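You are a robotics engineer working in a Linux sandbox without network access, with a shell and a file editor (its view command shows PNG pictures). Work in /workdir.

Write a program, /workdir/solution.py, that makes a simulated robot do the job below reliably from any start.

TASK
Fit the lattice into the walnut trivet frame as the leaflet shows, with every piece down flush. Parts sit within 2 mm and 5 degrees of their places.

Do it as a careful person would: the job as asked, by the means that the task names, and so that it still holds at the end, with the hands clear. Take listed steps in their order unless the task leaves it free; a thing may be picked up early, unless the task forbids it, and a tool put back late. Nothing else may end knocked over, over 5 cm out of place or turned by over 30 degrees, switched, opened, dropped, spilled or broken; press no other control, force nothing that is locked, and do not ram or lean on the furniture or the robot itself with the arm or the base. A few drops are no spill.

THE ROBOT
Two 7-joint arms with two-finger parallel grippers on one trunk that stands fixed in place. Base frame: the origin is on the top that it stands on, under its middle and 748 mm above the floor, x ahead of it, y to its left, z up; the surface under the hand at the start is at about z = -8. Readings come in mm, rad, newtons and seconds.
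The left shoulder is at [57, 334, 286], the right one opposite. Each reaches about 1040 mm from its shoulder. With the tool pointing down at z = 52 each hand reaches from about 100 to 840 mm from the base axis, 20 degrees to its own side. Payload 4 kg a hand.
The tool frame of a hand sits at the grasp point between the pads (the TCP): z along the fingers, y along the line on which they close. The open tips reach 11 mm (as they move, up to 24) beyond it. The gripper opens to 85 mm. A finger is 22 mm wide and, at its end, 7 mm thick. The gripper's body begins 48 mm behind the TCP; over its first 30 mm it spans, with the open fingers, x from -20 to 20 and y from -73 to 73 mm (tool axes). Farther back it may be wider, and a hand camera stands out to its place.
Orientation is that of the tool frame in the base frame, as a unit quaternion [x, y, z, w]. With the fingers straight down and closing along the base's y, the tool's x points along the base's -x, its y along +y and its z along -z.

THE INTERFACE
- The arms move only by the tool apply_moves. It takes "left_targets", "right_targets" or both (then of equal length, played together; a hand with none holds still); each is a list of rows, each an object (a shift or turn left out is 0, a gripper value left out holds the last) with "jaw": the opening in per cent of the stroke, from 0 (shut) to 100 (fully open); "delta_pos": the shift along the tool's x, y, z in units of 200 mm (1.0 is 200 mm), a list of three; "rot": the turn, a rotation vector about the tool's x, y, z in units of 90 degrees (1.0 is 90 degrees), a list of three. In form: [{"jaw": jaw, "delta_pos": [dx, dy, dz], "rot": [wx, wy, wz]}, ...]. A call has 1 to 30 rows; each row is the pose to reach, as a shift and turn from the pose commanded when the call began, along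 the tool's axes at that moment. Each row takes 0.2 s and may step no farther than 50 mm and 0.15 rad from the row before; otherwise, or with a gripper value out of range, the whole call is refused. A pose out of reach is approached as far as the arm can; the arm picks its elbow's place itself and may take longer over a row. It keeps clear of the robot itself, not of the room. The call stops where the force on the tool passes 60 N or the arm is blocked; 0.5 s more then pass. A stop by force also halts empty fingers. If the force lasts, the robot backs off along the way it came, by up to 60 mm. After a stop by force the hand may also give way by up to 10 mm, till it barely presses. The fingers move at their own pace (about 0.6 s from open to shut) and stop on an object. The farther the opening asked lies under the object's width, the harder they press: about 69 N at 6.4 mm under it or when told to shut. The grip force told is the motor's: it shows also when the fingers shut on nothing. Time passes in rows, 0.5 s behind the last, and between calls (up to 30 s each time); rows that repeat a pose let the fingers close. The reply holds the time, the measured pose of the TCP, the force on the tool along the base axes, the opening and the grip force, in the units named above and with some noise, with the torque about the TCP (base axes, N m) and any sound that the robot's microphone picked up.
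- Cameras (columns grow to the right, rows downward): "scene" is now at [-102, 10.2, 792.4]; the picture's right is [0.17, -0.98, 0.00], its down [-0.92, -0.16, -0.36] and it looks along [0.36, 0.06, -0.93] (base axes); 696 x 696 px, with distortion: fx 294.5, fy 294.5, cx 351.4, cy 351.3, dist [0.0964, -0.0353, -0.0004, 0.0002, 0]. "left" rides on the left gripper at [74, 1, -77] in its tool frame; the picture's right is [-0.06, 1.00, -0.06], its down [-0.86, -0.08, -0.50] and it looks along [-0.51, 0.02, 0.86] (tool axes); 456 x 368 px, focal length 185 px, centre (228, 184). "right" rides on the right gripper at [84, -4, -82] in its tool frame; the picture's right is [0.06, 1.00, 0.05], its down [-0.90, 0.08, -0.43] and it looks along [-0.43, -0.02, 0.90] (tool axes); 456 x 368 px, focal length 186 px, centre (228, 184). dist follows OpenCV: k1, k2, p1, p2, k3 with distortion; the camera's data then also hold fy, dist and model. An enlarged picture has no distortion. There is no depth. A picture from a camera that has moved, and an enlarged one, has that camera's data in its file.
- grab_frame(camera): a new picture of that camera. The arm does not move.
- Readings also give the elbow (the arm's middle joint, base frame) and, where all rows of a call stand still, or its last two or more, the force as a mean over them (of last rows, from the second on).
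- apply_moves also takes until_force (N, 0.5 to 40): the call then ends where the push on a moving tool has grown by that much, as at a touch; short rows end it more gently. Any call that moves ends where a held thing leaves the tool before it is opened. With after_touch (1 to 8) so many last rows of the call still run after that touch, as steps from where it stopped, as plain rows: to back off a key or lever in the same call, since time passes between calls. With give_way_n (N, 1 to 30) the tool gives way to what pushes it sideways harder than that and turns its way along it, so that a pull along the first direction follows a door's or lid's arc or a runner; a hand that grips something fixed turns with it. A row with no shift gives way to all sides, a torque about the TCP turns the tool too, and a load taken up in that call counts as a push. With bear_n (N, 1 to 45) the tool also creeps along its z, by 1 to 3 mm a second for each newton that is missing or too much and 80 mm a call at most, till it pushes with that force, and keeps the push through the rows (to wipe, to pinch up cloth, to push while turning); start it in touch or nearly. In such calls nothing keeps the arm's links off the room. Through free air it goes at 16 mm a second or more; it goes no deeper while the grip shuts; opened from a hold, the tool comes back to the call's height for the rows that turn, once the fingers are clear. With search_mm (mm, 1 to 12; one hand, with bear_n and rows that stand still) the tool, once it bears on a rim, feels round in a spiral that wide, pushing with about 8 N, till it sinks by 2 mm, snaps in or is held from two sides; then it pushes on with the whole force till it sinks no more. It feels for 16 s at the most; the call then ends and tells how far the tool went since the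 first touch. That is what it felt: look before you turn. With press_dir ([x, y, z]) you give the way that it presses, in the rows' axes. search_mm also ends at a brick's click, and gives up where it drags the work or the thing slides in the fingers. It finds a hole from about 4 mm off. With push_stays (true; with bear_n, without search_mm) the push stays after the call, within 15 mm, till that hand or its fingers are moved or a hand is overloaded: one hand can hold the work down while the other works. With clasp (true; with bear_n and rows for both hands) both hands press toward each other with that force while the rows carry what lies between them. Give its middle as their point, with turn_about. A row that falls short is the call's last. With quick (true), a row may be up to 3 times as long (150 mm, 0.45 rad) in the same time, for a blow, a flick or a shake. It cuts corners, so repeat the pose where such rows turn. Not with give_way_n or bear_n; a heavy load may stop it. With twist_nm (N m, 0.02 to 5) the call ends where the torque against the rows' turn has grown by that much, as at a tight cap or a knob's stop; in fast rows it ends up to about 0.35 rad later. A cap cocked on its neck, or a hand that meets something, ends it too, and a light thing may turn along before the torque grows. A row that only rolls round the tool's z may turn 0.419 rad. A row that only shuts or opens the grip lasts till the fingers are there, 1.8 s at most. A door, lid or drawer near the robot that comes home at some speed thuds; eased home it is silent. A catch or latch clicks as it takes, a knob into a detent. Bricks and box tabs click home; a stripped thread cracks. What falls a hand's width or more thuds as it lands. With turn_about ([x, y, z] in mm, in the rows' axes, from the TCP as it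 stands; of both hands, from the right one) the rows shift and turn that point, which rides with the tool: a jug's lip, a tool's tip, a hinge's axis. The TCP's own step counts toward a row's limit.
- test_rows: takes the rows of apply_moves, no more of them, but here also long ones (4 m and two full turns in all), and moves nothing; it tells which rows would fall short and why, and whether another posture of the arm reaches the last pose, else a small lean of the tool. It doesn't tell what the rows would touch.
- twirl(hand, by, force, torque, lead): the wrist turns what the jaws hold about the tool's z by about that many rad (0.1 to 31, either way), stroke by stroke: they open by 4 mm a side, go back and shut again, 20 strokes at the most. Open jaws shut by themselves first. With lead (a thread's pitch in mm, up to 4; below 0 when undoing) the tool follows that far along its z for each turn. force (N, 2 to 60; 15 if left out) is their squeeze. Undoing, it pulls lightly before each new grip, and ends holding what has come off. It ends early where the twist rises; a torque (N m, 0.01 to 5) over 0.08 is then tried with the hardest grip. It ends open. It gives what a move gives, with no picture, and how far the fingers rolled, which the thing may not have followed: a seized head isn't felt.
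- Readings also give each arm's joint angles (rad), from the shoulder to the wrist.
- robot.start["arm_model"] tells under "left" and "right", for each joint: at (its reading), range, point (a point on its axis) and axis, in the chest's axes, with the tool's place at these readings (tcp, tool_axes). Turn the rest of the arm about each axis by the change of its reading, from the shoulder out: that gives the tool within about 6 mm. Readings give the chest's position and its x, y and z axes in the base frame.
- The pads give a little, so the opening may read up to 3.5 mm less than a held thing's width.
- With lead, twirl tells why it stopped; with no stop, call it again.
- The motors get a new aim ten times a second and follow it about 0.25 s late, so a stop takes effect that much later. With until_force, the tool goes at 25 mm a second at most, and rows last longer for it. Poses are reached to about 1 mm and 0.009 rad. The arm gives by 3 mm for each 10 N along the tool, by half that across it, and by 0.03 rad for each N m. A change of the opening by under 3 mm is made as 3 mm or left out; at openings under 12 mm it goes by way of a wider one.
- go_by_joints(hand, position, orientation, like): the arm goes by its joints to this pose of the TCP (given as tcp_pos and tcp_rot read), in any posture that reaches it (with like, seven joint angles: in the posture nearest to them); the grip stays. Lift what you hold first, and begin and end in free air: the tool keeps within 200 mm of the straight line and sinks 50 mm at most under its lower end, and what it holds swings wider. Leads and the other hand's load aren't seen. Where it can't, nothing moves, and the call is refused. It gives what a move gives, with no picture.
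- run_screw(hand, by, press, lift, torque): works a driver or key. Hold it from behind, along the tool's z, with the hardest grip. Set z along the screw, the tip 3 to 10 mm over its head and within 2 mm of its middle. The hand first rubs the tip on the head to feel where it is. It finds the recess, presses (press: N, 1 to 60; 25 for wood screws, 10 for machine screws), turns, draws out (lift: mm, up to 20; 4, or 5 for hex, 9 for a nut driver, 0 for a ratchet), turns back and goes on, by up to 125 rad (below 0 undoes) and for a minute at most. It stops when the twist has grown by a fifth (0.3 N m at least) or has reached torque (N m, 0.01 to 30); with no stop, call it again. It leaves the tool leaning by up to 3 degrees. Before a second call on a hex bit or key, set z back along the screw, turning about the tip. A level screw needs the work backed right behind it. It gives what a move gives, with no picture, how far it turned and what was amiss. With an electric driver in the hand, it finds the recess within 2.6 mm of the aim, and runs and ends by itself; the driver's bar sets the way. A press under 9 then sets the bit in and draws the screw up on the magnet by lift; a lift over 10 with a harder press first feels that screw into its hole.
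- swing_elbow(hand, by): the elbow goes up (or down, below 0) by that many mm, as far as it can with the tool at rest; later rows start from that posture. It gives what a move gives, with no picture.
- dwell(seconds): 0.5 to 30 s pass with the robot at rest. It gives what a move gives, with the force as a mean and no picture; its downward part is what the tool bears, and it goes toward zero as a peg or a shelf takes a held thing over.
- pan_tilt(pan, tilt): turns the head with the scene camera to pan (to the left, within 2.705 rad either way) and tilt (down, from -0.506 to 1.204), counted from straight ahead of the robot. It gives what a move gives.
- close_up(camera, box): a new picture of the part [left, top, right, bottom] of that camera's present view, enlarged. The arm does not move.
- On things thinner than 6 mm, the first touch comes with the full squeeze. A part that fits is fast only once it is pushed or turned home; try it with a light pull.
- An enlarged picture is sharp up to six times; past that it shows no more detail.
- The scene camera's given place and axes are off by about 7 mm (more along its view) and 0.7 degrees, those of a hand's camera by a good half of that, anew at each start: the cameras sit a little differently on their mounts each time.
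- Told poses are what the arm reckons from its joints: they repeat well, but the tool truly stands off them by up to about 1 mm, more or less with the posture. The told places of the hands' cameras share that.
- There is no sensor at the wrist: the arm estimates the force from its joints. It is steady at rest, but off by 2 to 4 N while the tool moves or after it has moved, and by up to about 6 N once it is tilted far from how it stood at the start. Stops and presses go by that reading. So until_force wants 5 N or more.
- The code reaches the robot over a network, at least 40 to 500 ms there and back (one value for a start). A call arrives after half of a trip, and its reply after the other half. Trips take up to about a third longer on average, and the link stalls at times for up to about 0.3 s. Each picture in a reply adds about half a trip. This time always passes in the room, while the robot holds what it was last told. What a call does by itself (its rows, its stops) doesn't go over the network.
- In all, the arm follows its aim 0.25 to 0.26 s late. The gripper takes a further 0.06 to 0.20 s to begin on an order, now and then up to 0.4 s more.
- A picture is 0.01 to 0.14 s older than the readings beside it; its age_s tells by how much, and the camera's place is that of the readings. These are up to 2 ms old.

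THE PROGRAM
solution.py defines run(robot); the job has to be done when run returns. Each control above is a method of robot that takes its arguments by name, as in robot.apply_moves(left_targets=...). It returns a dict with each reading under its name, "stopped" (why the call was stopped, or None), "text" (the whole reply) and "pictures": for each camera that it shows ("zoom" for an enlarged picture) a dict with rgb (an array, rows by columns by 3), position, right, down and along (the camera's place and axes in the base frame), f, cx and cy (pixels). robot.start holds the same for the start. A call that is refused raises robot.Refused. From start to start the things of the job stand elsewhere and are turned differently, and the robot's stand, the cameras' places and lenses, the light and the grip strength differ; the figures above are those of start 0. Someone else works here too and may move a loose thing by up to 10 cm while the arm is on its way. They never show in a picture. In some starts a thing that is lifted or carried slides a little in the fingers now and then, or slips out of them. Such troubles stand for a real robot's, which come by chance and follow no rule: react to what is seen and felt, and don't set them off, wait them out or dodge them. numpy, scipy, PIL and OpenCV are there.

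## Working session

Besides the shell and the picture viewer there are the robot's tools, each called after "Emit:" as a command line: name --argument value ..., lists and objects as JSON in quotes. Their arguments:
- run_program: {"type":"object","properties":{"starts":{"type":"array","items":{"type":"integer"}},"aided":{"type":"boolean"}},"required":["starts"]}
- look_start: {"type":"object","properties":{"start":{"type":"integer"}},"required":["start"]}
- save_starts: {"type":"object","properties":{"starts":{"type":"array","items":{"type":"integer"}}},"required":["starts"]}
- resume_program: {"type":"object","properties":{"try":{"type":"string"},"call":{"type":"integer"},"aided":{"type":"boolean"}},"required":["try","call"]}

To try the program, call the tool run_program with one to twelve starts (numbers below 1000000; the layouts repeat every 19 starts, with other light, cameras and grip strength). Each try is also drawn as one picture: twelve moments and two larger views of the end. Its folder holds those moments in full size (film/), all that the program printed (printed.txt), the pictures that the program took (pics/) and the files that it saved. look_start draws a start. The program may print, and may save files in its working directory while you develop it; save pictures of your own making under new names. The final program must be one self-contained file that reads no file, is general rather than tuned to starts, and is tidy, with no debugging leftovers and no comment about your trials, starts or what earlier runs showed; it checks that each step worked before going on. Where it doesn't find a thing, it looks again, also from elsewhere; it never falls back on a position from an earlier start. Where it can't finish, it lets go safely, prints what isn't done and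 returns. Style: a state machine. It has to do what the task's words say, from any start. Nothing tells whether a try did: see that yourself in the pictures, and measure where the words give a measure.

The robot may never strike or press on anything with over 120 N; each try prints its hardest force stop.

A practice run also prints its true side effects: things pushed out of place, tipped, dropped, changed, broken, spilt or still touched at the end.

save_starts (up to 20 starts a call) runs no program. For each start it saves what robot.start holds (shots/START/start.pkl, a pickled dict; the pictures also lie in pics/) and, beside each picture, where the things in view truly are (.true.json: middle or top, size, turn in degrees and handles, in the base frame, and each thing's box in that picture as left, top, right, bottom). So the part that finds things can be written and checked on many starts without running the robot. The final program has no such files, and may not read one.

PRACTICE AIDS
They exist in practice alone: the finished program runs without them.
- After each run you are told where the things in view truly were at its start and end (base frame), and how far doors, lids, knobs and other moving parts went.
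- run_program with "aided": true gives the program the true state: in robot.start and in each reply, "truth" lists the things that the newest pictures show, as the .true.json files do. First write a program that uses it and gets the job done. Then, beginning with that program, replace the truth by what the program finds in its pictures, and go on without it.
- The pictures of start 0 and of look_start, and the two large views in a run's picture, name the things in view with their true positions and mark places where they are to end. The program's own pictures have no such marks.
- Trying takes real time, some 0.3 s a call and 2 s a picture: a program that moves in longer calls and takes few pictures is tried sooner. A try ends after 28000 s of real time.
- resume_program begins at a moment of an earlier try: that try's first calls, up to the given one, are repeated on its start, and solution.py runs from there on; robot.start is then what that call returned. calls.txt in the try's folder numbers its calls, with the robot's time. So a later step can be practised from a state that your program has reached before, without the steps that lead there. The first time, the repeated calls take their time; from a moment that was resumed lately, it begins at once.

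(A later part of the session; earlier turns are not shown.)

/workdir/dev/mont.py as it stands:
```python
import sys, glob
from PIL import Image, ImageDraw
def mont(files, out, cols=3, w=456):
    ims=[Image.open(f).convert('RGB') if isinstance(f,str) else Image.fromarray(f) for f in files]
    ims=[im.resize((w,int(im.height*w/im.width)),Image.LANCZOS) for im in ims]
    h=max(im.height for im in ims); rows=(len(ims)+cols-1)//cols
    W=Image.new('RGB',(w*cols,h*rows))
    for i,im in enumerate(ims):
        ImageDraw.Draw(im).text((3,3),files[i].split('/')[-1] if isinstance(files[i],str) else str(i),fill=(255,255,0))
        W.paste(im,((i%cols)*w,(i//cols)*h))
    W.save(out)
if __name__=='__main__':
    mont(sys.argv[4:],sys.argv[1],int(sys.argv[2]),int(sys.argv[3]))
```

```bash
cd /workdir && ls -d runs/030_*; ls runs/030_start30019 2>/dev/null | head; for d in runs/030_*; do echo $d $(grep -c refused $d/o.txt); done; grep -n "!!" runs/030_start30017/o.txt; awk '/slipped out/{f=1} f{print; n++} n>75{exit}' runs/030_start30017/o.txt | cut -c1-200
```

```text
runs/030_start30008
runs/030_start30009
runs/030_start30012
runs/030_start30013
runs/030_start30015
runs/030_start30016
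runs/030_start30017
runs/030_start30019
n000_first.jpg
n000_first.pkl
n003_cal.jpg
n003_cal.pkl
n004_survey.jpg
n004_survey.pkl
n008_scene.pkl
n009_pre.jpg
n009_pre.pkl
n011_load.jpg
runs/030_start30008 0
runs/030_start30009 1
runs/030_start30012 0
runs/030_start30013 0
runs/030_start30015 1
runs/030_start30016 0
runs/030_start30017 0
runs/030_start30019 0
110:  !! Setback('the part slipped out of the fingers') 
122:  !! Setback("the fingers didn't close on the part") 
133:  !! Setback('the fingers met something on the way down') 
144:  !! Setback("the fingers didn't close on the part") 
  !! Setback('the part slipped out of the fingers') 
RECOVER t=436
SURVEY t=437
  065 survey [0.65 0.69 0.72] 5 F [-0. -1.  2.] w 85.3
  066 more 5 F [ 0. -1.  0.] w 85.3
  parts c[ 489 -134    8] c[ 257 -108   20] r[ 381 -218   11] c[ 449 -328   18] c[ 298 -342    1]
  cpu 37
CHOOSE t=503
  -> upper red brace right [ 381. -218.   11.] cost 11.6 off 7 lean -30 w 20 open 34
PICK t=503
  068 pre 0.86 <-0.4 0.4 0.0|-0.1 0.1 0.0> F [ 2.  0. -1.] w 34.4
  069 at <-0.2 0.2 0.1|0.1 0.2 0.1> F [0. 2. 1.] w 34.4
  !! Setback("the fingers didn't close on the part") 
RECOVER t=525
SURVEY t=527
  070 survey [0.65 0.68 0.72] 5 F [-1.  3. -2.] w 85.3
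  parts c[ 489 -134    8] c[ 257 -108   20] r[ 385 -225   11] c[ 448 -330   18] c[ 296 -342    1]
  cpu 16
CHOOSE t=532
  -> upper red brace right [ 385. -225.   11.] cost 13.8 off 7 lean -45 w 20 open 27
PICK t=532
  072 pre 0.86 <0.0 0.5 0.3|0.1 0.2 -0.4> F [0. 2. 1.] w 26.9
  073 at <2.5 0.2 -2.1|0.0 0.1 0.0> F [ 1.  2. -1.] w 26.9
  !! Setback('the fingers met something on the way down') 
RECOVER t=571
SURVEY t=572
  074 survey [0.65 0.69 0.72] 5 F [-1.  2. -1.] w 85.3
  parts c[ 489 -134    8] c[ 257 -108   20] r[ 385 -225   11] c[ 448 -330   18] c[ 296 -342    1]
  cpu 16
CHOOSE t=584
  -> upper red brace left [ 385. -225.   11.] cost 14.7 off 7 lean -45 w 20 open 34
PICK t=584
  076 pre 0.86 <1.2 -0.9 0.2|0.6 -0.2 -0.1> F [ 2. -2.  1.] w 34.4
  077 at <0.0 0.2 0.0|0.1 0.1 -0.1> F [ 2. -2.  1.] w 34.4
  !! Setback("the fingers didn't close on the part") 
RECOVER t=621
SURVEY t=623
  078 survey [0.65 0.69 0.73] 5 F [-1.  0.  2.] w 85.3
  parts c[ 489 -134    8] c[ 454 -344   18] c[ 257 -108   20] r[ 386 -251   11] c[ 296 -342    1]
  cpu 18
CHOOSE t=631
DRAG t=631
  080 drag [59.19  9.82  0.  ] <-0.2 0.4 0.1|0.0 0.0 0.1> F [1. 3. 2.] w 12.8
  081 dragged <60.0 -4.7 0.1|0.0 0.0 0.1> F [-2.  2.  5.] w 13.2
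SURVEY t=675
  082 survey [0.65 0.7  0.71] 5 F [-1.  4. -0.] w 85.3
  parts c[ 489 -134    8] c[ 257 -108   20] c[ 454 -344   18] r[ 444 -241   11] c[ 296 -342    1]
  cpu 19
CHOOSE t=681
  -> upper red brace right [ 444. -241.   11.] cost 9.1 off 22 lean 30 w 20 open 34
PICK t=681
  084 pre 0.86 <0.3 -0.3 0.2|-0.2 0.1 0.0> F [0. 1. 0.] w 33.6
  085 at <0.4 0.1 -0.2|0.2 -0.1 -0.0> F [-0.  2.  0.] w 33.6
INSPECT t=723
  086 load 0.57 110 9.36 <-1.7 -0.2 1.6|-0.2 1.4 0.0> F [ 0. -0. -0.] w 19.5
HAND_OVER t=723
  087 meet <452.7 -225.3 93.0|66.6 -138.9 56.3> <-7.0 -0.0 -23.9|-0.0 -0.0 0.0> <35.8 -26.5 -0.7|31.2 -111.3 -110.6> F [ 0. -0. -0.] w 19.5
  088 load 0.86 1 6.61 <-0.0 -1.1 0.7|0.3 3.1 2.1> F [-0.  1. -1.] w 19.1
  089 both [-1.4  1.9 -1.4] F [-2.  0.  3.] w 6.3
INSPECT t=759
  090 load 0.84 1 1.42 <-0.2 -0.1 0.3|0.1 0.2 0.0> F [-3.  0.  3.] w 6.3
INSERT t=759
  091 frame [0.87 0.66 0.7 ] <-0.8 0.9 0.2|0.0 -0.1 0.0> F [-1.  0.  2.] w 6.3
  092 load 0.82 1 0.54 <-0.1 0.0 -0.5|0.1 -0.0 -0.0> F [-1.  0.  2.] w 6.3
  093 down True <-0.0 0.0 -12.0|0.0 0.0 0.0> <-0.1 -0.2 -12.2|-0.0 0.0 -0.0> F [-1.  0.  2.] w 6.3
PRESS t=772
  094 press <0.1 -0.4 -1.0|-0.1 -0.2 -0.0> F [-1.  0.  1.] w 12.8
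  095 press <0.2 -1.2 -1.2|0.1 -0.2 -0.0> F [-0. -0.  2.] w 12.8
  096 press <0.3 -0.5 -1.1|0.1 -0.2 -0.0> F [-0. -1.  1.] w 12.8
  097 frame [0.83 0.71] <-0.6 1.1 0.1|0.1 -0.1 -0.0> F [ 0. -0.  1.] w 12.8
  098 seated 0.76 0.20 <0.3 0.6 -0.3|-0.1 0.2 -0.2> F [ 0. -0.  1.] w 12.8
CHOOSE t=790
  -> far left corner brace left [ 489. -134.    8.] cost 0.2 off 0 lean 0 w 6 open 20
PICK t=790
  099 pre 0.86 <0.3 -0.7 -0.1|0.1 -0.4 -0.1> F [-1. -0. -0.] w 19.9
  100 at <-0.0 0.1 0.3|0.0 -0.1 0.2> F [-2.  0.  1.] w 19.9
```

Emit:
look_start --start 30019

```text
clock: 0.0
left_tcp_pos: [453.0, 79.0, 293.2]
left_tcp_rot: [0.0, 1.0, 0.0, 0.0]
left_ft_force: [0.0, 0.0, 0.0]
left_wrist_torque: [0.0, 0.0, 0.0]
left_gripper_width: 85.2
left_gripper_force: 0.0
left_joint angles: [0.035, 0.534, -0.89, 1.391, 0.412, 1.408, 2.22]
left_elbow: [270.0, 329.9, 650.8]
right_tcp_pos: [519.9, -366.1, 295.4]
right_tcp_rot: [0.0, 1.0, 0.0, -0.001]
right_ft_force: [0.0, 0.0, 0.0]
right_wrist_torque: [0.0, 0.0, 0.0]
right_gripper_width: 85.2
right_gripper_force: 0.2
right_joint angles: [0.602, 0.546, 1.143, 1.449, -0.494, 1.461, -2.604]
right_elbow: [249.1, -210.9, 641.9]
chest position: [0.1, -0.0, 285.7]
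chest axes: [[1.0, -0.0001, 0.0], [0.0001, 1.0, 0.0], [0.0, 0.0, 1.0]]
head pan, tilt: [0.019, 1.185]
pictures: runs/031_start30019/pics/000_scene.png, runs/031_start30019/pics/000_right.png, runs/031_start30019/pics/000_left.png
```

```bash
cd /workdir && ls runs/030_start30019 | grep -v "^n[0-9]"; tail -30 runs/030_start30019/o.txt | cut -c1-250; tail -5 runs/030_start30019/calls.txt; cat runs/030_start30019/printed.txt; ls -lt --time-style=full-iso runs/030_start30019 | head -6; for d in runs/030_*; do ls -l --time-style=full-iso $d/o.txt $d/start.pkl; done; df -h /workdir /tmp; free -m; du -sh runs
```

```text
o.txt
pics
printed.txt
solution.py
start.pkl
  067 load 0.80 1 1.50 <-0.3 -0.4 0.1|-0.5 0.1 0.0> F [0. 2. 0.] w 6.0
  068 down True <-0.0 0.0 -0.5|0.0 0.0 0.0> <-0.0 -0.2 -0.7|-0.1 0.1 0.1> F [-1.  0.  1.] w 6.0
PRESS t=803
  069 press <-0.7 0.5 0.1|-0.2 -0.0 -0.2> F [-2.  1.  2.] w 12.8
  070 press <0.2 0.6 -0.0|-0.2 -0.0 -0.2> F [-1.  2.  3.] w 12.8
  071 press <0.8 0.2 -0.1|-0.2 -0.0 -0.2> F [-3.  3.  2.] w 12.8
  072 frame [0.85 0.74] <0.6 -0.0 0.6|0.1 -0.0 0.1> F [-1.  2. -0.] w 12.8
  073 seated 0.79 0.20 <-0.2 -0.3 -0.0|0.0 0.1 -0.2> F [-1.  2. -0.] w 12.8
CHOOSE t=825
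DRAG t=825
  074 drag [99.84 -5.67  0.  ] <0.3 -0.1 1.2|-0.2 -0.0 -0.1> F [-2.  0.  2.] w 12.8
  075 dragged <-6.4 99.5 1.1|0.2 0.0 -0.1> F [-5.  2.  4.] w 13.2
SURVEY t=847
  076 survey [0.76 0.82 0.83] 5 F [-2.  3. -1.] w 85.2
  077 more 5 F [-1.  2.  1.] w 85.2
  078 more 5 F [-1.  2.  1.] w 85.2
  079 more 5 F [-2.  2.  2.] w 85.2
  parts c[ 122 -225    1] r[ 419 -154   -5] c[ 338 -436    1] c[ 427 -200   -5] c[ 234 -404   -6]
  cpu 123
CHOOSE t=1033
  -> upper red brace right [ 419. -154.   -5.] cost 5.2 off 28 lean 0 w 19 open 26
PICK t=1033
  081 pre 0.82 <0.2 0.3 0.0|0.3 0.0 0.1> F [-2.  1.  1.] w 26.0
  082 at <0.7 0.2 1.8|0.1 -0.2 -0.2> F [-2.  1.  4.] w 26.0
INSPECT t=1078
  083 load 0.81 1 9.12 <-0.8 -0.8 -0.0|0.0 -0.0 0.5> F [-3.  1. -0.] w 18.8
HAND_OVER t=1078
  084 meet <393.7 178.9 84.1|122.3 -59.2 -53.4> <-13.2 -0.0 -25.4|-0.0 15.0 0.0> <29.4 20.8 0.0|90.3 -0.3 -0.7> F [-3.  1. -0.] w 18.8
  085 load 0.85 1 7.50 <0.1 -0.0 0.1|0.1 0.1 0.4> F [ 0.  0. -1.] w 18.8
  086 both [-0.9  0.7 -0.7] F [ 1. -0.  0.] w 6.0
The far lower strip is in.
The near lower strip is in.
The left upper strip is in.
The right upper strip is in.
PICK: the part slipped out of the fingers
The lower red brace is in.
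total 36796
-rw-r--r-- 1 agent agent    7688 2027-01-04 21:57:59.573672515 +0000 o.txt
-rw-r--r-- 1 agent agent  293714 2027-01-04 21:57:55.706646629 +0000 n085_load.pkl
-rw-r--r-- 1 agent agent  261283 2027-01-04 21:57:55.698623314 +0000 n085_load.jpg
drwxr-xr-x 2 agent agent   36864 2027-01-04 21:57:55.647796907 +0000 pics
-rw-r--r-- 1 agent agent  294883 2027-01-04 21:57:44.090428481 +0000 n083_load.pkl
-rw-r--r-- 1 agent agent   11513 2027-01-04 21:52:49.210265326 +0000 runs/030_start30008/o.txt
-rw-r--r-- 1 agent agent 2464966 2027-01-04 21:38:04.835373103 +0000 runs/030_start30008/start.pkl
-rw-r--r-- 1 agent agent   13256 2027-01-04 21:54:47.324751818 +0000 runs/030_start30009/o.txt
-rw-r--r-- 1 agent agent 2464958 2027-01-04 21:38:13.363454862 +0000 runs/030_start30009/start.pkl
-rw-r--r-- 1 agent agent   10397 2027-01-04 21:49:40.861021729 +0000 runs/030_start30012/o.txt
-rw-r--r-- 1 agent agent 2464967 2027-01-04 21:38:26.514379657 +0000 runs/030_start30012/start.pkl
-rw-r--r-- 1 agent agent   10107 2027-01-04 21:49:40.639327600 +0000 runs/030_start30013/o.txt
-rw-r--r-- 1 agent agent 2464954 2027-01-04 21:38:35.092028144 +0000 runs/030_start30013/start.pkl
-rw-r--r-- 1 agent agent   11342 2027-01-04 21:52:09.898319418 +0000 runs/030_start30015/o.txt
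-rw-r--r-- 1 agent agent 2464959 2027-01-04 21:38:34.856212695 +0000 runs/030_start30015/start.pkl
-rw-r--r-- 1 agent agent   10360 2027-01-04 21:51:46.434952556 +0000 runs/030_start30016/o.txt
-rw-r--r-- 1 agent agent 2464965 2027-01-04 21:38:32.826379923 +0000 runs/030_start30016/start.pkl
-rw-r--r-- 1 agent agent   13592 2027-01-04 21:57:12.518394879 +0000 runs/030_start30017/o.txt
-rw-r--r-- 1 agent agent 2464960 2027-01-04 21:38:11.799305894 +0000 runs/030_start30017/start.pkl
-rw-r--r-- 1 agent agent    7688 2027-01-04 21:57:59.573672515 +0000 runs/030_start30019/o.txt
-rw-r--r-- 1 agent agent 2464959 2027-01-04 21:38:13.505367154 +0000 runs/030_start30019/start.pkl
Filesystem      Size  Used Avail Use% Mounted on
/dev/vda        252G   19G   63G  24% /
/dev/vda        252G   19G   63G  24% /
               total        used        free      shared  buff/cache   available
Mem:            3984         371        3579          13         264        3613
Swap:              0           0           0
18G	runstail: cannot open 'runs/030_start30019/calls.txt' for reading: No such file or directory
```

Emit:
run_program --starts '[30019,30038,30057,30076]' --aided false

```text
start 30019: the program ran to its end; ended at 1475 s after 1116 calls; force stops 0; side effects: none; picture: runs/032_start30019/film.png
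truly, at the start (base frame, mm): long lattice strip middle [115.0, 109.0, 1.0], turned 24.0 degrees; long lattice strip middle [319.0, 335.0, 9.0], turned 84.0 degrees; long lattice strip middle [361.0, 260.0, 9.0], turned 85.0 degrees; long lattice strip middle [411.0, 256.0, 9.0], turned 85.0 degrees; cherry corner brace middle [123.0, -225.0, 1.0], turned 106.0 degrees; cherry corner brace middle [339.0, -435.0, 1.0], turned -26.0 degrees; cherry corner brace middle [235.0, -404.0, -6.0], turned -79.0 degrees; cherry corner brace middle [428.0, -199.0, -6.0], turned -49.0 degrees; red notched brace middle [355.0, -148.0, -6.0], turned 1.0 degrees; red notched brace middle [373.0, -322.0, 9.0], turned 91.0 degrees; trivet leaflet middle [601.0, -85.0, 121.0], turned -78.0 degrees; walnut trivet frame middle [334.0, 5.0, 15.0], turned -89.0 degrees; strip holder middle [337.0, 263.0, -1.0], turned -95.0 degrees; brace holder middle [318.0, -271.0, -1.0], turned -89.0 degrees
truly, at the end (base frame, mm): long lattice strip middle [365.0, 5.0, 17.0], turned -90.0 degrees; long lattice strip middle [304.0, 4.0, 17.0], turned 91.0 degrees; long lattice strip middle [334.0, 36.0, 17.0], turned -179.0 degrees; long lattice strip middle [335.0, -26.0, 17.0], turned 0.0 degrees; cherry corner brace middle [396.0, -57.0, 17.0], turned -135.0 degrees; cherry corner brace middle [396.0, 67.0, 17.0], turned -45.0 degrees; cherry corner brace middle [274.0, -57.0, 17.0], turned 135.0 degrees; cherry corner brace middle [272.0, 65.0, 17.0], turned 46.0 degrees; red notched brace middle [335.0, 5.0, 17.0], turned -135.0 degrees; red notched brace middle [335.0, 5.0, 17.0], turned 135.0 degrees
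The far lower strip is in.
The near lower strip is in.
The left upper strip is in.
The right upper strip is in.
The lower red brace is in.
The upper red brace is in.
The far left corner brace is in.
The far right corner brace is in.
INSERT: the right arm has no clear way
INSERT: the right arm has no clear way
INSERT: the right arm has no clear way
The near left corner brace is in.
The near right corner brace is in.
Done: every piece is in and down flush.

start 30038: the program ran to its end; ended at 957 s after 783 calls; force stops 0; side effects: none; picture: runs/032_start30038/film.png
truly, at the start (base frame, mm): long lattice strip middle [115.0, 109.0, 1.0], turned 24.0 degrees; long lattice strip middle [319.0, 335.0, 9.0], turned 84.0 degrees; long lattice strip middle [361.0, 260.0, 9.0], turned 85.0 degrees; long lattice strip middle [411.0, 256.0, 9.0], turned 85.0 degrees; cherry corner brace middle [123.0, -225.0, 1.0], turned 106.0 degrees; cherry corner brace middle [339.0, -435.0, 1.0], turned -26.0 degrees; cherry corner brace middle [231.0, -405.0, -6.0], turned -85.0 degrees; cherry corner brace middle [428.0, -200.0, -6.0], turned -50.0 degrees; red notched brace middle [352.0, -146.0, -6.0], turned 8.0 degrees; red notched brace middle [373.0, -322.0, 9.0], turned 91.0 degrees; trivet leaflet middle [601.0, -85.0, 121.0], turned -78.0 degrees; walnut trivet frame middle [334.0, 5.0, 15.0], turned -89.0 degrees; brace holder middle [318.0, -271.0, -1.0], turned -89.0 degrees; strip holder middle [337.0, 263.0, -1.0], turned -95.0 degrees
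truly, at the end (base frame, mm): long lattice strip middle [365.0, 4.0, 17.0], turned -89.0 degrees; long lattice strip middle [304.0, 4.0, 17.0], turned 91.0 degrees; long lattice strip middle [334.0, 35.0, 17.0], turned -179.0 degrees; long lattice strip middle [335.0, -27.0, 17.0], turned 1.0 degrees; cherry corner brace middle [397.0, -57.0, 17.0], turned -134.0 degrees; cherry corner brace middle [396.0, 66.0, 17.0], turned -44.0 degrees; cherry corner brace middle [274.0, -58.0, 17.0], turned 135.0 degrees; cherry corner brace middle [272.0, 64.0, 17.0], turned -134.0 degrees; red notched brace middle [335.0, 4.0, 17.0], turned 46.0 degrees; red notched brace middle [335.0, 4.0, 17.0], turned 136.0 degrees
The far lower strip is in.
The near lower strip is in.
The left upper strip is in.
The right upper strip is in.
The lower red brace is in.
The upper red brace is in.
The far left corner brace is in.
The far right corner brace is in.
The near left corner brace is in.
The near right corner brace is in.
Done: every piece is in and down flush.

start 30057: the program ran to its end; ended at 1159 s after 966 calls; force stops 0; side effects: none; picture: runs/032_start30057/film.png
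truly, at the start (base frame, mm): long lattice strip middle [115.0, 109.0, 1.0], turned 24.0 degrees; long lattice strip middle [319.0, 335.0, 9.0], turned 84.0 degrees; long lattice strip middle [361.0, 260.0, 9.0], turned 85.0 degrees; long lattice strip middle [411.0, 256.0, 9.0], turned 85.0 degrees; cherry corner brace middle [123.0, -225.0, 1.0], turned 106.0 degrees; cherry corner brace middle [339.0, -435.0, 1.0], turned -26.0 degrees; cherry corner brace middle [231.0, -405.0, -6.0], turned -85.0 degrees; cherry corner brace middle [428.0, -200.0, -6.0], turned -49.0 degrees; red notched brace middle [355.0, -145.0, -6.0], turned -1.0 degrees; red notched brace middle [373.0, -322.0, 9.0], turned 91.0 degrees; trivet leaflet middle [601.0, -85.0, 121.0], turned -78.0 degrees; brace holder middle [318.0, -271.0, -1.0], turned -89.0 degrees; walnut trivet frame middle [334.0, 5.0, 15.0], turned -89.0 degrees; strip holder middle [337.0, 263.0, -1.0], turned -95.0 degrees
truly, at the end (base frame, mm): long lattice strip middle [366.0, 5.0, 17.0], turned -89.0 degrees; long lattice strip middle [304.0, 5.0, 17.0], turned 91.0 degrees; long lattice strip middle [335.0, 36.0, 17.0], turned -179.0 degrees; long lattice strip middle [336.0, -26.0, 17.0], turned 1.0 degrees; cherry corner brace middle [396.0, 67.0, 17.0], turned -44.0 degrees; cherry corner brace middle [398.0, -56.0, 17.0], turned 46.0 degrees; cherry corner brace middle [274.0, -57.0, 17.0], turned 136.0 degrees; cherry corner brace middle [272.0, 66.0, 17.0], turned -134.0 degrees; red notched brace middle [335.0, 5.0, 17.0], turned -134.0 degrees; red notched brace middle [335.0, 5.0, 17.0], turned 136.0 degrees
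The far lower strip is in.
The near lower strip is in.
The left upper strip is in.
The right upper strip is in.
The lower red brace is in.
The upper red brace is in.
The far left corner brace is in.
The far right corner brace is in.
The near left corner brace is in.
HAND_OVER: the left arm has no clear way
The near right corner brace is in.
Done: every piece is in and down flush.

start 30076: the program ran to its end; ended at 1511 s after 1280 calls; force stops 0; side effects: none; picture: runs/032_start30076/film.png
truly, at the start (base frame, mm): long lattice strip middle [115.0, 109.0, 1.0], turned 24.0 degrees; long lattice strip middle [319.0, 335.0, 9.0], turned 84.0 degrees; long lattice strip middle [361.0, 260.0, 9.0], turned 85.0 degrees; long lattice strip middle [411.0, 256.0, 9.0], turned 85.0 degrees; cherry corner brace middle [123.0, -225.0, 1.0], turned 106.0 degrees; cherry corner brace middle [339.0, -435.0, 1.0], turned -26.0 degrees; cherry corner brace middle [234.0, -403.0, -6.0], turned -81.0 degrees; cherry corner brace middle [429.0, -200.0, -6.0], turned -47.0 degrees; red notched brace middle [353.0, -150.0, -6.0], turned -2.0 degrees; red notched brace middle [373.0, -322.0, 9.0], turned 91.0 degrees; walnut trivet frame middle [334.0, 5.0, 15.0], turned -89.0 degrees; brace holder middle [318.0, -271.0, -1.0], turned -89.0 degrees; trivet leaflet middle [601.0, -85.0, 121.0], turned -78.0 degrees; strip holder middle [337.0, 263.0, -1.0], turned -95.0 degrees
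truly, at the end (base frame, mm): 
The far lower strip is in.
PICK: the part slipped out of the fingers
The near lower strip is in.
INSPECT: the part isn't seen in the fingers
INSPECT: the part isn't seen in the fingers
INSPECT: the part isn't seen in the fingers
PUT_DOWN: the part slipped out of the fingers
The left upper strip is in.
PICK: the fingers didn't close on the part
The right upper strip is in.
The lower red brace is in.
The upper red brace is in.
The far left corner brace is in.
The far right corner brace is in.
The near left corner brace is in.
The near right corner brace is in.
Done: every piece is in and down flush.
```

```bash
cd /workdir && for s in 30019 30057; do echo == $s; n=$(grep -n "no clear way" runs/032_start$s/o.txt | head -1 | cut -d: -f1); sed -n "$((n-16)),$((n+28))p" runs/032_start$s/o.txt | cut -c1-220; done; echo == 30076; n=$(grep -n "isn't seen in" runs/032_start30076/o.txt | head -1 | cut -d: -f1); sed -n "$((n-14)),$((n+50))p" runs/032_start30076/o.txt | cut -c1-220
```

```text
== 30019
PICK t=1030
  109 pre 0.78 <-0.2 0.3 0.1|-0.1 0.1 0.2> F [-0.  0. -0.] w 32.8
  110 at <0.6 -0.1 1.0|-0.2 0.1 0.0> F [-0.  1.  3.] w 32.8
INSPECT t=1046
  111 load 0.76 1 0.00 <-0.8 0.4 0.0|0.3 -0.3 -0.3> F [ 0. -0. -0.] w 18.8
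HAND_OVER t=1046
  112 meet <481.7 253.0 92.2|-20.0 -156.5 -67.9> <13.2 -0.0 -25.4|-0.0 -15.0 0.0> <-28.4 20.7 0.2|0.4 -127.4 126.9> F [ 0. -0. -0.] w 18.8
  113 load 0.80 6 0.00 <1.5 -3.5 0.2|-0.1 0.6 -3.4> F [ 1. -1.  0.] w 18.8
  114 both [1.6 0.5 0.7] F [-3.  1.  2.] w 6.0
INSPECT t=1082
  115 load 0.79 1 0.00 <-0.5 0.0 0.6|-0.1 -0.3 0.1> F [-2.  2.  2.] w 6.0
INSERT t=1082
    refused go_by_joints it found no way there; nothing moved
    refused go_by_joints it found no way there; nothing moved
    refused go_by_joints it found no way there; nothing moved
    refused go_by_joints it found no way there; nothing moved
  !! Setback('the right arm has no clear way') 
RECOVER t=1082
INSPECT t=1082
  116 load 0.79 1 0.00 <-0.2 0.0 0.0|-0.0 0.0 0.0> F [-2.  2.  2.] w 6.0
INSERT t=1082
    refused go_by_joints it found no way there; nothing moved
    refused go_by_joints it found no way there; nothing moved
    refused go_by_joints it found no way there; nothing moved
    refused go_by_joints it found no way there; nothing moved
  !! Setback('the right arm has no clear way') 
RECOVER t=1082
INSPECT t=1082
  117 load 0.79 1 0.00 <0.0 0.0 0.0|-0.0 -0.0 -0.0> F [-2.  2.  2.] w 6.0
INSERT t=1082
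    refused go_by_joints it found no way there; nothing moved
    refused go_by_joints it found no way there; nothing moved
    refused go_by_joints it found no way there; nothing moved
    refused go_by_joints it found no way there; nothing moved
  !! Setback('the right arm has no clear way') 
RECOVER t=1082
PUT_DOWN t=1082
    refused go_by_joints it found no way there; nothing moved
    refused go_by_joints it found no way there; nothing moved
    refused go_by_joints it found no way there; nothing moved
SURVEY t=1110
  118 survey [0.77 0.81 0.82] 2 F [-1.  1.  2.] w 85.2
  119 more 2 F [-1.  2.  1.] w 85.2
  120 more 2 F [-2.  0. -1.] w 85.2
  parts c[542 275   0] c[ 234 -404   -6]
== 30057
  121 press <-0.4 -0.6 -0.5|0.0 -0.1 0.2> F [-0.  0.  3.] w 12.8
  122 frame [0.8  0.69] <0.1 1.0 -0.1|0.1 0.0 0.0> F [-2. -0.  0.] w 12.8
  123 seated 0.88 0.00 <0.2 0.1 0.0|-0.2 -0.0 0.4> F [-2. -0.  0.] w 12.8
CHOOSE t=1033
  -> near right corner brace left [ 230. -405.   -6.] cost 6.1 off -28 lean 15 w 19 open 33
PICK t=1033
  124 pre 0.73 <-0.2 0.3 -0.1|-0.5 0.9 -0.2> F [ 0. -1. -0.] w 32.8
  125 at <-0.2 -0.1 1.4|0.2 0.1 0.0> F [-3.  1.  4.] w 32.8
INSPECT t=1051
  126 load 0.79 1 0.00 <0.1 -0.4 -0.5|-0.3 1.3 0.5> F [-2. -2. -0.] w 19.2
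HAND_OVER t=1051
  127 meet <410.4 -250.2 78.3|39.5 8.5 1.6> <12.0 -0.0 25.7|173.9 -0.0 -46.6> <-22.3 23.6 0.1|-17.7 -119.7 119.1> F [-2. -2. -0.] w 19.2
    refused go_by_joints it found no way there; nothing moved
    refused go_by_joints it found no way there; nothing moved
    refused go_by_joints it found no way there; nothing moved
    refused go_by_joints it found no way there; nothing moved
  !! Setback('the left arm has no clear way') 
RECOVER t=1051
INSPECT t=1055
  128 load 0.78 1 0.00 <-0.1 0.6 0.0|-0.3 0.0 -0.3> F [-3. -1.  1.] w 19.2
HAND_OVER t=1055
  129 meet <348.3 176.6 79.6|31.5 -37.6 -53.3> <19.0 -0.0 25.7|173.9 -0.0 -46.6> <-22.3 22.8 0.1|-17.4 -120.1 119.0> F [-3. -1.  1.] w 19.2
  130 load 0.82 1 0.00 <0.0 -0.5 0.2|-0.4 -0.3 0.3> F [-3.  1.  2.] w 19.2
  131 both [-3.3  1.2  1.8] F [ 3.  0. -2.] w 6.0
INSPECT t=1094
  132 load 0.77 1 0.00 <-0.3 0.0 0.1|0.2 -0.1 -0.4> F [ 3.  0. -2.] w 6.0
INSERT t=1094
  133 frame [0.72 0.75 0.67] <-0.6 0.7 0.2|0.0 0.0 0.1> F [ 2. -2. -2.] w 6.0
  134 load 0.83 1 0.00 <0.2 -0.2 -0.2|0.0 -0.1 0.2> F [ 2. -2. -2.] w 6.0
  135 down True <-0.3 -0.0 -0.4|0.0 0.0 0.0> <-0.3 -0.4 -0.3|0.0 -0.1 0.0> F [ 3. -0. -2.] w 6.0
PRESS t=1112
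  136 press <0.1 -0.1 -0.7|-0.1 -0.1 0.2> F [ 1. -0.  2.] w 12.8
  137 press <0.2 0.0 -0.5|-0.1 -0.2 0.2> F [ 1. -1.  1.] w 12.8
  138 frame [0.77 0.76] <-0.6 0.7 0.2|0.0 0.0 0.1> F [ 1.  1. -1.] w 12.8
  139 seated 0.82 -0.20 <-0.1 0.4 0.1|-0.0 0.1 -0.1> F [ 1.  1. -1.] w 12.8
CHOOSE t=1127
SURVEY t=1127
  140 survey [0.74 0.72 0.76] 0 F [ 1. -1. -1.] w 85.2
  parts 
  cpu 10
CHOOSE t=1135
FINISH t=1135
== 30076
  034 down True <0.0 0.0 -0.5|0.0 0.0 0.0> <0.2 -0.4 -0.7|0.0 0.1 0.1> F [0. 1. 1.] w 6.0
PRESS t=407
  035 press <0.6 -0.5 -1.5|-0.0 0.0 -0.3> F [-0.  1.  0.] w 12.8
  036 press <0.1 -1.1 -1.4|0.2 0.0 -0.3> F [-1.  1.  2.] w 12.8
  037 press <-0.0 -0.2 -1.2|0.2 0.0 -0.3> F [1. 0. 2.] w 12.8
  038 frame [0.78 0.77] <-0.2 1.1 0.2|0.1 0.1 -0.1> F [ 0.  1. -0.] w 12.8
  039 seated 0.90 -0.10 <0.3 0.0 0.2|0.2 -0.1 -0.0> F [ 0.  1. -0.] w 12.8
CHOOSE t=426
  -> left upper strip left [411. 256.   9.] cost 0.1 off 0 lean -0 w 6 open 20
PICK t=426
  040 pre 0.95 <0.4 0.6 -0.2|-0.6 -0.0 0.1> F [-2.  0.  1.] w 19.9
  041 at <0.2 0.2 0.1|-0.2 -0.2 0.0> F [0. 1. 0.] w 19.9
INSPECT t=438
  042 load 0.19 110 0.77 <-4.2 0.4 -0.6|0.3 27.7 0.4> F [-1.  2. -1.] w 4.0
  !! Setback("the part isn't seen in the fingers") 
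RECOVER t=438
INSPECT t=438
  043 load 0.18 110 5.38 <1.5 0.0 -0.3|0.0 25.1 -0.1> F [-1.  2. -1.] w 4.0
  !! Setback("the part isn't seen in the fingers") 
RECOVER t=438
INSPECT t=438
  044 load 0.19 110 0.56 <-2.6 0.2 -0.4|0.3 30.0 0.6> F [-1.  2. -1.] w 4.0
  !! Setback("the part isn't seen in the fingers") 
RECOVER t=438
PUT_DOWN t=438
     go_by_joints ['stopped (left hand): the held thing left the tool; the commanded pose is now the measured one']
  !! Setback('the part slipped out of the fingers') 
RECOVER t=447
SURVEY t=449
  045 survey [0.75 0.77 0.85] 8 F [-2.  0. -1.] w 85.2
  046 more 8 F [-0.  0. -0.] w 85.2
  047 more 8 F [-1.  2. -2.] w 85.2
  048 more 8 F [-0.  3. -1.] w 85.2
  049 more 8 F [-1.  1.  0.] w 85.2
  parts s[363 261   8] s[446 251   3] c[ 124 -225   -1] c[ 340 -435   -1] r[ 374 -322    8] c[ 430 -200   -7] r[ 354 -150   -7] c[ 234 -403   -8]
  cpu 132
CHOOSE t=624
  -> left upper strip right [363. 261.   8.] cost 0.2 off 0 lean 0 w 6 open 20
PICK t=624
  051 pre 0.97 <0.3 -0.5 -0.4|-0.6 -0.2 0.1> F [2. 1. 1.] w 19.9
  052 at <-0.6 -0.0 -0.1|0.0 0.2 0.1> F [ 2. -1.  2.] w 19.9
INSPECT t=668
  053 load 0.92 1 6.61 <0.5 0.3 0.2|-0.1 0.1 0.1> F [-1. -1. -1.] w 6.0
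INSERT t=668
  054 frame [0.81 0.75 0.75] <-0.0 0.3 -0.1|-0.0 -0.0 -0.2> F [-1. -1.  0.] w 6.0
  055 load 0.87 1 11.45 <0.0 -0.2 -0.3|0.1 0.3 0.0> F [-1. -1.  0.] w 6.0
  056 down True <-0.0 0.0 -0.5|0.0 0.0 0.0> <-0.1 0.0 -0.4|0.0 0.2 -0.1> F [-1. -1.  2.] w 6.0
PRESS t=681
  057 press <-0.1 -0.1 -1.2|-0.1 -0.0 0.0> F [-1. -2.  2.] w 12.8
  058 press <0.7 -0.6 -1.1|0.3 0.1 0.0> F [ 1. -0.  3.] w 12.8
  059 press <0.3 -0.8 -1.2|0.5 0.1 0.0> F [ 0. -1.  1.] w 12.8
  060 frame [0.73 0.76] <-0.3 0.5 -0.1|-0.1 -0.1 -0.1> F [-0.  0. -1.] w 12.8
  061 seated 0.97 0.00 <-0.3 0.3 0.0|0.0 -0.1 -0.0> F [-0.  0. -1.] w 12.8
CHOOSE t=700
  -> right upper strip right [446. 251.   3.] cost 4.3 off -46 lean 0 w 19 open 33
PICK t=700
  062 pre 0.93 <-0.5 -0.2 0.3|-0.4 0.2 0.2> F [ 0. -2.  0.] w 32.9
  063 at <0.4 0.3 3.3|0.0 0.2 -0.0> F [ 1. -1.  1.] w 32.9
  !! Setback("the fingers didn't close on the part") 
RECOVER t=713
SURVEY t=714
  064 survey [0.76 0.76 0.83] 7 F [-1.  1. -0.] w 85.2
  parts c[ 124 -224    0] r[ 374 -321    9] s[536 288  -7] r[ 353 -150   -7] c[ 340 -434    0] c[ 429 -199   -7] c[ 235 -403   -7]
  cpu 7
CHOOSE t=722
```

```bash
cd /workdir && python3 dev/mont.py /tmp/m.jpg 1 1700 runs/032_start30076/n042_load.jpg; sed -n '/^class Hold/,/^def holds_from/p' /dev/null; cat dev/lib.py; grep -n "def tip_reach" -B3 -A40 src/17_robot.py
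```

```text
import glob, pickle, time, sys, os, json
for _f in sorted(glob.glob('/workdir/src/*.py')):
    exec(compile(open(_f).read(), _f, 'exec'))
np.set_printoptions(precision=2, suppress=True, linewidth=170)
sys.path.insert(0,'/workdir/dev')
from mont import mont
def load(d):
    D=pickle.load(open(d+'/data.pkl','rb')); V={}
    for v in D['views']:
        V[v['tag']]=View(v['camera'],v['told'],v['told'].copy(),v['f'],v['centre'],np.ascontiguousarray(cv2.imread(f"{d}/v_{v['tag']}.png")[...,::-1]))
        V[v['tag']].r=v['r']
    T=[]
    for t in D['truth']:
        if not any(u['name']==t['name'] and np.linalg.norm(np.subtract(u['centre'],t['centre']))<8 for u in T): T.append(t)
    return V,T,D['start']
def overlay(view,bodies,others=(),box=None,k=1):
    im=view.rgb.copy(); lo=np.zeros(2)
    if box is not None:
        px=view.project(box)[0]; lo=np.clip(px.min(0),0,np.array(im.shape[1::-1])-20).astype(int); hi=np.maximum(px.max(0).astype(int),lo+20); im=im[lo[1]:hi[1],lo[0]:hi[0]]
    im=cv2.resize(im,None,fx=k,fy=k,interpolation=cv2.INTER_CUBIC)
    for b in bodies:
        o=Outline(view,b,[x for x in others if x is not b])
        if len(o.points)==0: continue
        o.place(b.pose)
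        for p,a in zip(o.pixels,o.along):
            p=(p-lo+.5)*k-.5
            cv2.line(im,tuple(np.int32((p-1.5*a)*16).tolist()),tuple(np.int32((p+1.5*a)*16).tolist()),(0,255,255),1,cv2.LINE_AA,4)
    return im
def yaw_of(T): return np.degrees(np.arctan2(T[1,0],T[0,0]))
DIRS=sorted(glob.glob('/workdir/runs/008_*'),key=lambda d:int(d.split('start')[-1]))
def loadcal(d):
    V,T,S=load(d); c=pickle.load(open('/workdir/dev/cal.pkl','rb'))[d]
    for k in V: V[k].pose=c['views'][k]
    return V,T,S,Kit(c['s']),c['pose']
KIND={'long lattice strip':'strip','cherry corner brace':'cherry','red notched brace':'red'}
def add_blockers(V,S):
    K={h:Kinematics(S,h) for h in HANDS}
    for v in V.values():
        v.blockers=[MAST]+[b for h in HANDS for b in arm_bulk(K[h],v.r[h+'_joint angles'],v.r[h+'_gripper_width'])]
def perr(p,kind,P):
    best=None
    for sym in [np.eye(4),turn(np.pi*EZ)]+([turn(np.pi*EX),turn(np.pi*EY)] if kind=='cherry' else []):
        g=gap(p.pose@sym,P)
        if best is None or g[1]<best[1]: best=g
    return best
class FakeRobot:
    Refused=Exception
    def __init__(s,start): s.start=start
def restore(f):
    D=pickle.load(open(f,'rb')); start=pickle.load(open(os.path.dirname(f)+'/start.pkl','rb'))
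    job=Job(FakeRobot(start)); job.rig.reading=D['reading']; kit=Kit(D['scale']); sc=job.scene=Scene.__new__(Scene); sc.set_frame(kit,D['frame'])
    sc.unconfirmed=[]; sc.table=Table(*D['table']) if 'table' in D else Table(pose((*np.mean(D['span'],0),0))@turn(-np.pi/2*EZ),np.array([625.,430])); sc.plan=Plan(sc.table.spots(1,1),2.5); sc.table_area=np.uint8(sc.table.holds(sc.plan.cells(0),10)); sc.leaflet=Body(leaflet_shape(D['leaflet'][0]),D['leaflet'][1],'leaflet')
    sc.holders=[Body(kit.holders[i],p,'holder') for i,p in D['holders']]
    sc.loose=[Body(kit.parts[k],p,k) for k,p in D['loose']]
    for s,p in zip(sc.seats,D['fitted']): s.part=None if p is None else Body(kit.parts[s.kind],p,s.kind)
    job.planner=Planner(job.rig,sc); job.seats=leaflet_steps(kit)
    for h,a in job.rig.arms.items():
        a.aim=a.tool; a.rest=D['rest'][h] if 'rest' in D else a.q
        if D['loads'][h]:
            k,p,w,o=D['loads'][h]; a.load=Body(kit.parts[k],p,k); a.grip=Hold(inv(p),o,w); job.arm=a
    job.note=lambda *a:None
    if 'views' in D:
        D['V']=[View(v['camera'],v['told'],v['origin'],v['f'],v['centre'],cv2.imdecode(v['jpg'],1),job.rig.bulk()) for v in D['views']]
        D['VF']=[replace(v,pose=u['pose']) for v,u in zip(D['V'],D['views'])]
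    return job,D
def start_view(S):
    p=S['pictures']['scene']; K=np.array([[p['f'],0,p['cx']-.5],[0,p['f'],p['cy']-.5],[0,0,1]])
    rgb=cv2.undistort(np.uint8(p['rgb']),K,np.array(p['dist'],float)); P=Camera.pose_of(p)
    return View('scene',P,P.copy(),p['f'],K[:2,2],rgb)
def truth_of(n):
    T=[]
    for f in glob.glob(f'/workdir/shots/{n}/pics/*.true.json'):
        J=json.load(open(f)); J=J if isinstance(J,list) else J.get('things',J)
        for t in J:
            if not any(u['name']==t['name'] and np.linalg.norm(np.subtract(u['centre'],t['centre']))<8 for u in T): T.append(t)
    return T
35-FINGER_THICK = 7.0
36-
37-
38:def tip_reach(opening):
39-    """How far the finger tips stand beyond the TCP."""
40-    return np.sqrt(57.0 ** 2 - ((opening - 12) / 2) ** 2) - 33.0
41-
42-
43-@functools.lru_cache(maxsize=None)
44-def hand_shape(opening):
45-    y, z = opening / 2, tip_reach(opening)
46-    back = y + FINGER_THICK
47-    finger = [block(PAD_HALF, (y, back), (z - 38, z)), block(8, (back, back + 6.5), (z - 38, z - 6)),
48-              np.concatenate([block(14, (y + 1, y + 18), (z - 35,)), block(20, (y + 1, y + 35), (z - 46,)),
49-                              block(20, (8, 67 + 0.07 * opening), (-76, -60))])]
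50-    body = [block(22, 36, (-80, -48)), block((-52, 40), 43, (-170, -76)), block((40, 88), 48, (-170, -128)),
51-            np.concatenate([block((92, 108), 18, (-112, -88)), block((40,), 8, (-125, -108))])]
52-    return Shape(finger + [piece * (1, -1, 1) for piece in finger] + body, 22.0)
53-
54-
55-@functools.lru_cache(maxsize=None)
56-def hand_points(opening):
57-    """Points on the hand and its camera, close-set near the finger tips."""
58-    y, z = opening / 2, tip_reach(opening)
59-    back = y + FINGER_THICK
60-    finger = np.concatenate([block(np.linspace(-PAD_HALF, PAD_HALF, 5), np.linspace(y, back, 3), (z, z - 12)),
61-                             block((-8, 0, 8), (back + 6.5,), (z - 6, z - 20))])
62-    camera, flanks = block((62, 100), 18, (-76,)), block((-52, -6, 40), (-43, 0, 43), (-145, -120, -98))
63-    shape = hand_shape(opening)
64-    return np.concatenate([finger, finger * (1, -1, 1), shape.corners, shape.points, camera, flanks])
65-
66-
67-def arm_balls(joints, tools):
68-    """Centres and radii of balls that cover an arm down to the hand, for many postures."""
69-    foot, wrist_end = joints[:, 0] - 120 * EZ, tools[:, :3, 3] - 195 * tools[:, :3, 2]
70-    links = ((foot, joints[:, 1], (52, 52, 52, 52, 55, 62, 72)),
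71-             (joints[:, 1], joints[:, 3], (72, 70, 62, 54, 52, 54, 62, 68, 70)),
72-             (joints[:, 3], joints[:, 5], (70, 64, 54, 46, 46, 52, 58)),
73-             (joints[:, 5], wrist_end, (58, 54, 46, 42)))
74-    centres = [a + (b - a) * t for a, b, radii in links for t in np.linspace(0, 1, len(radii))]
75-    return np.stack(centres, 1), np.concatenate([radii for _, _, radii in links]).astype(float)
76-
77-
78-def arm_bulk(kinematics, q, opening, tool=None):
```

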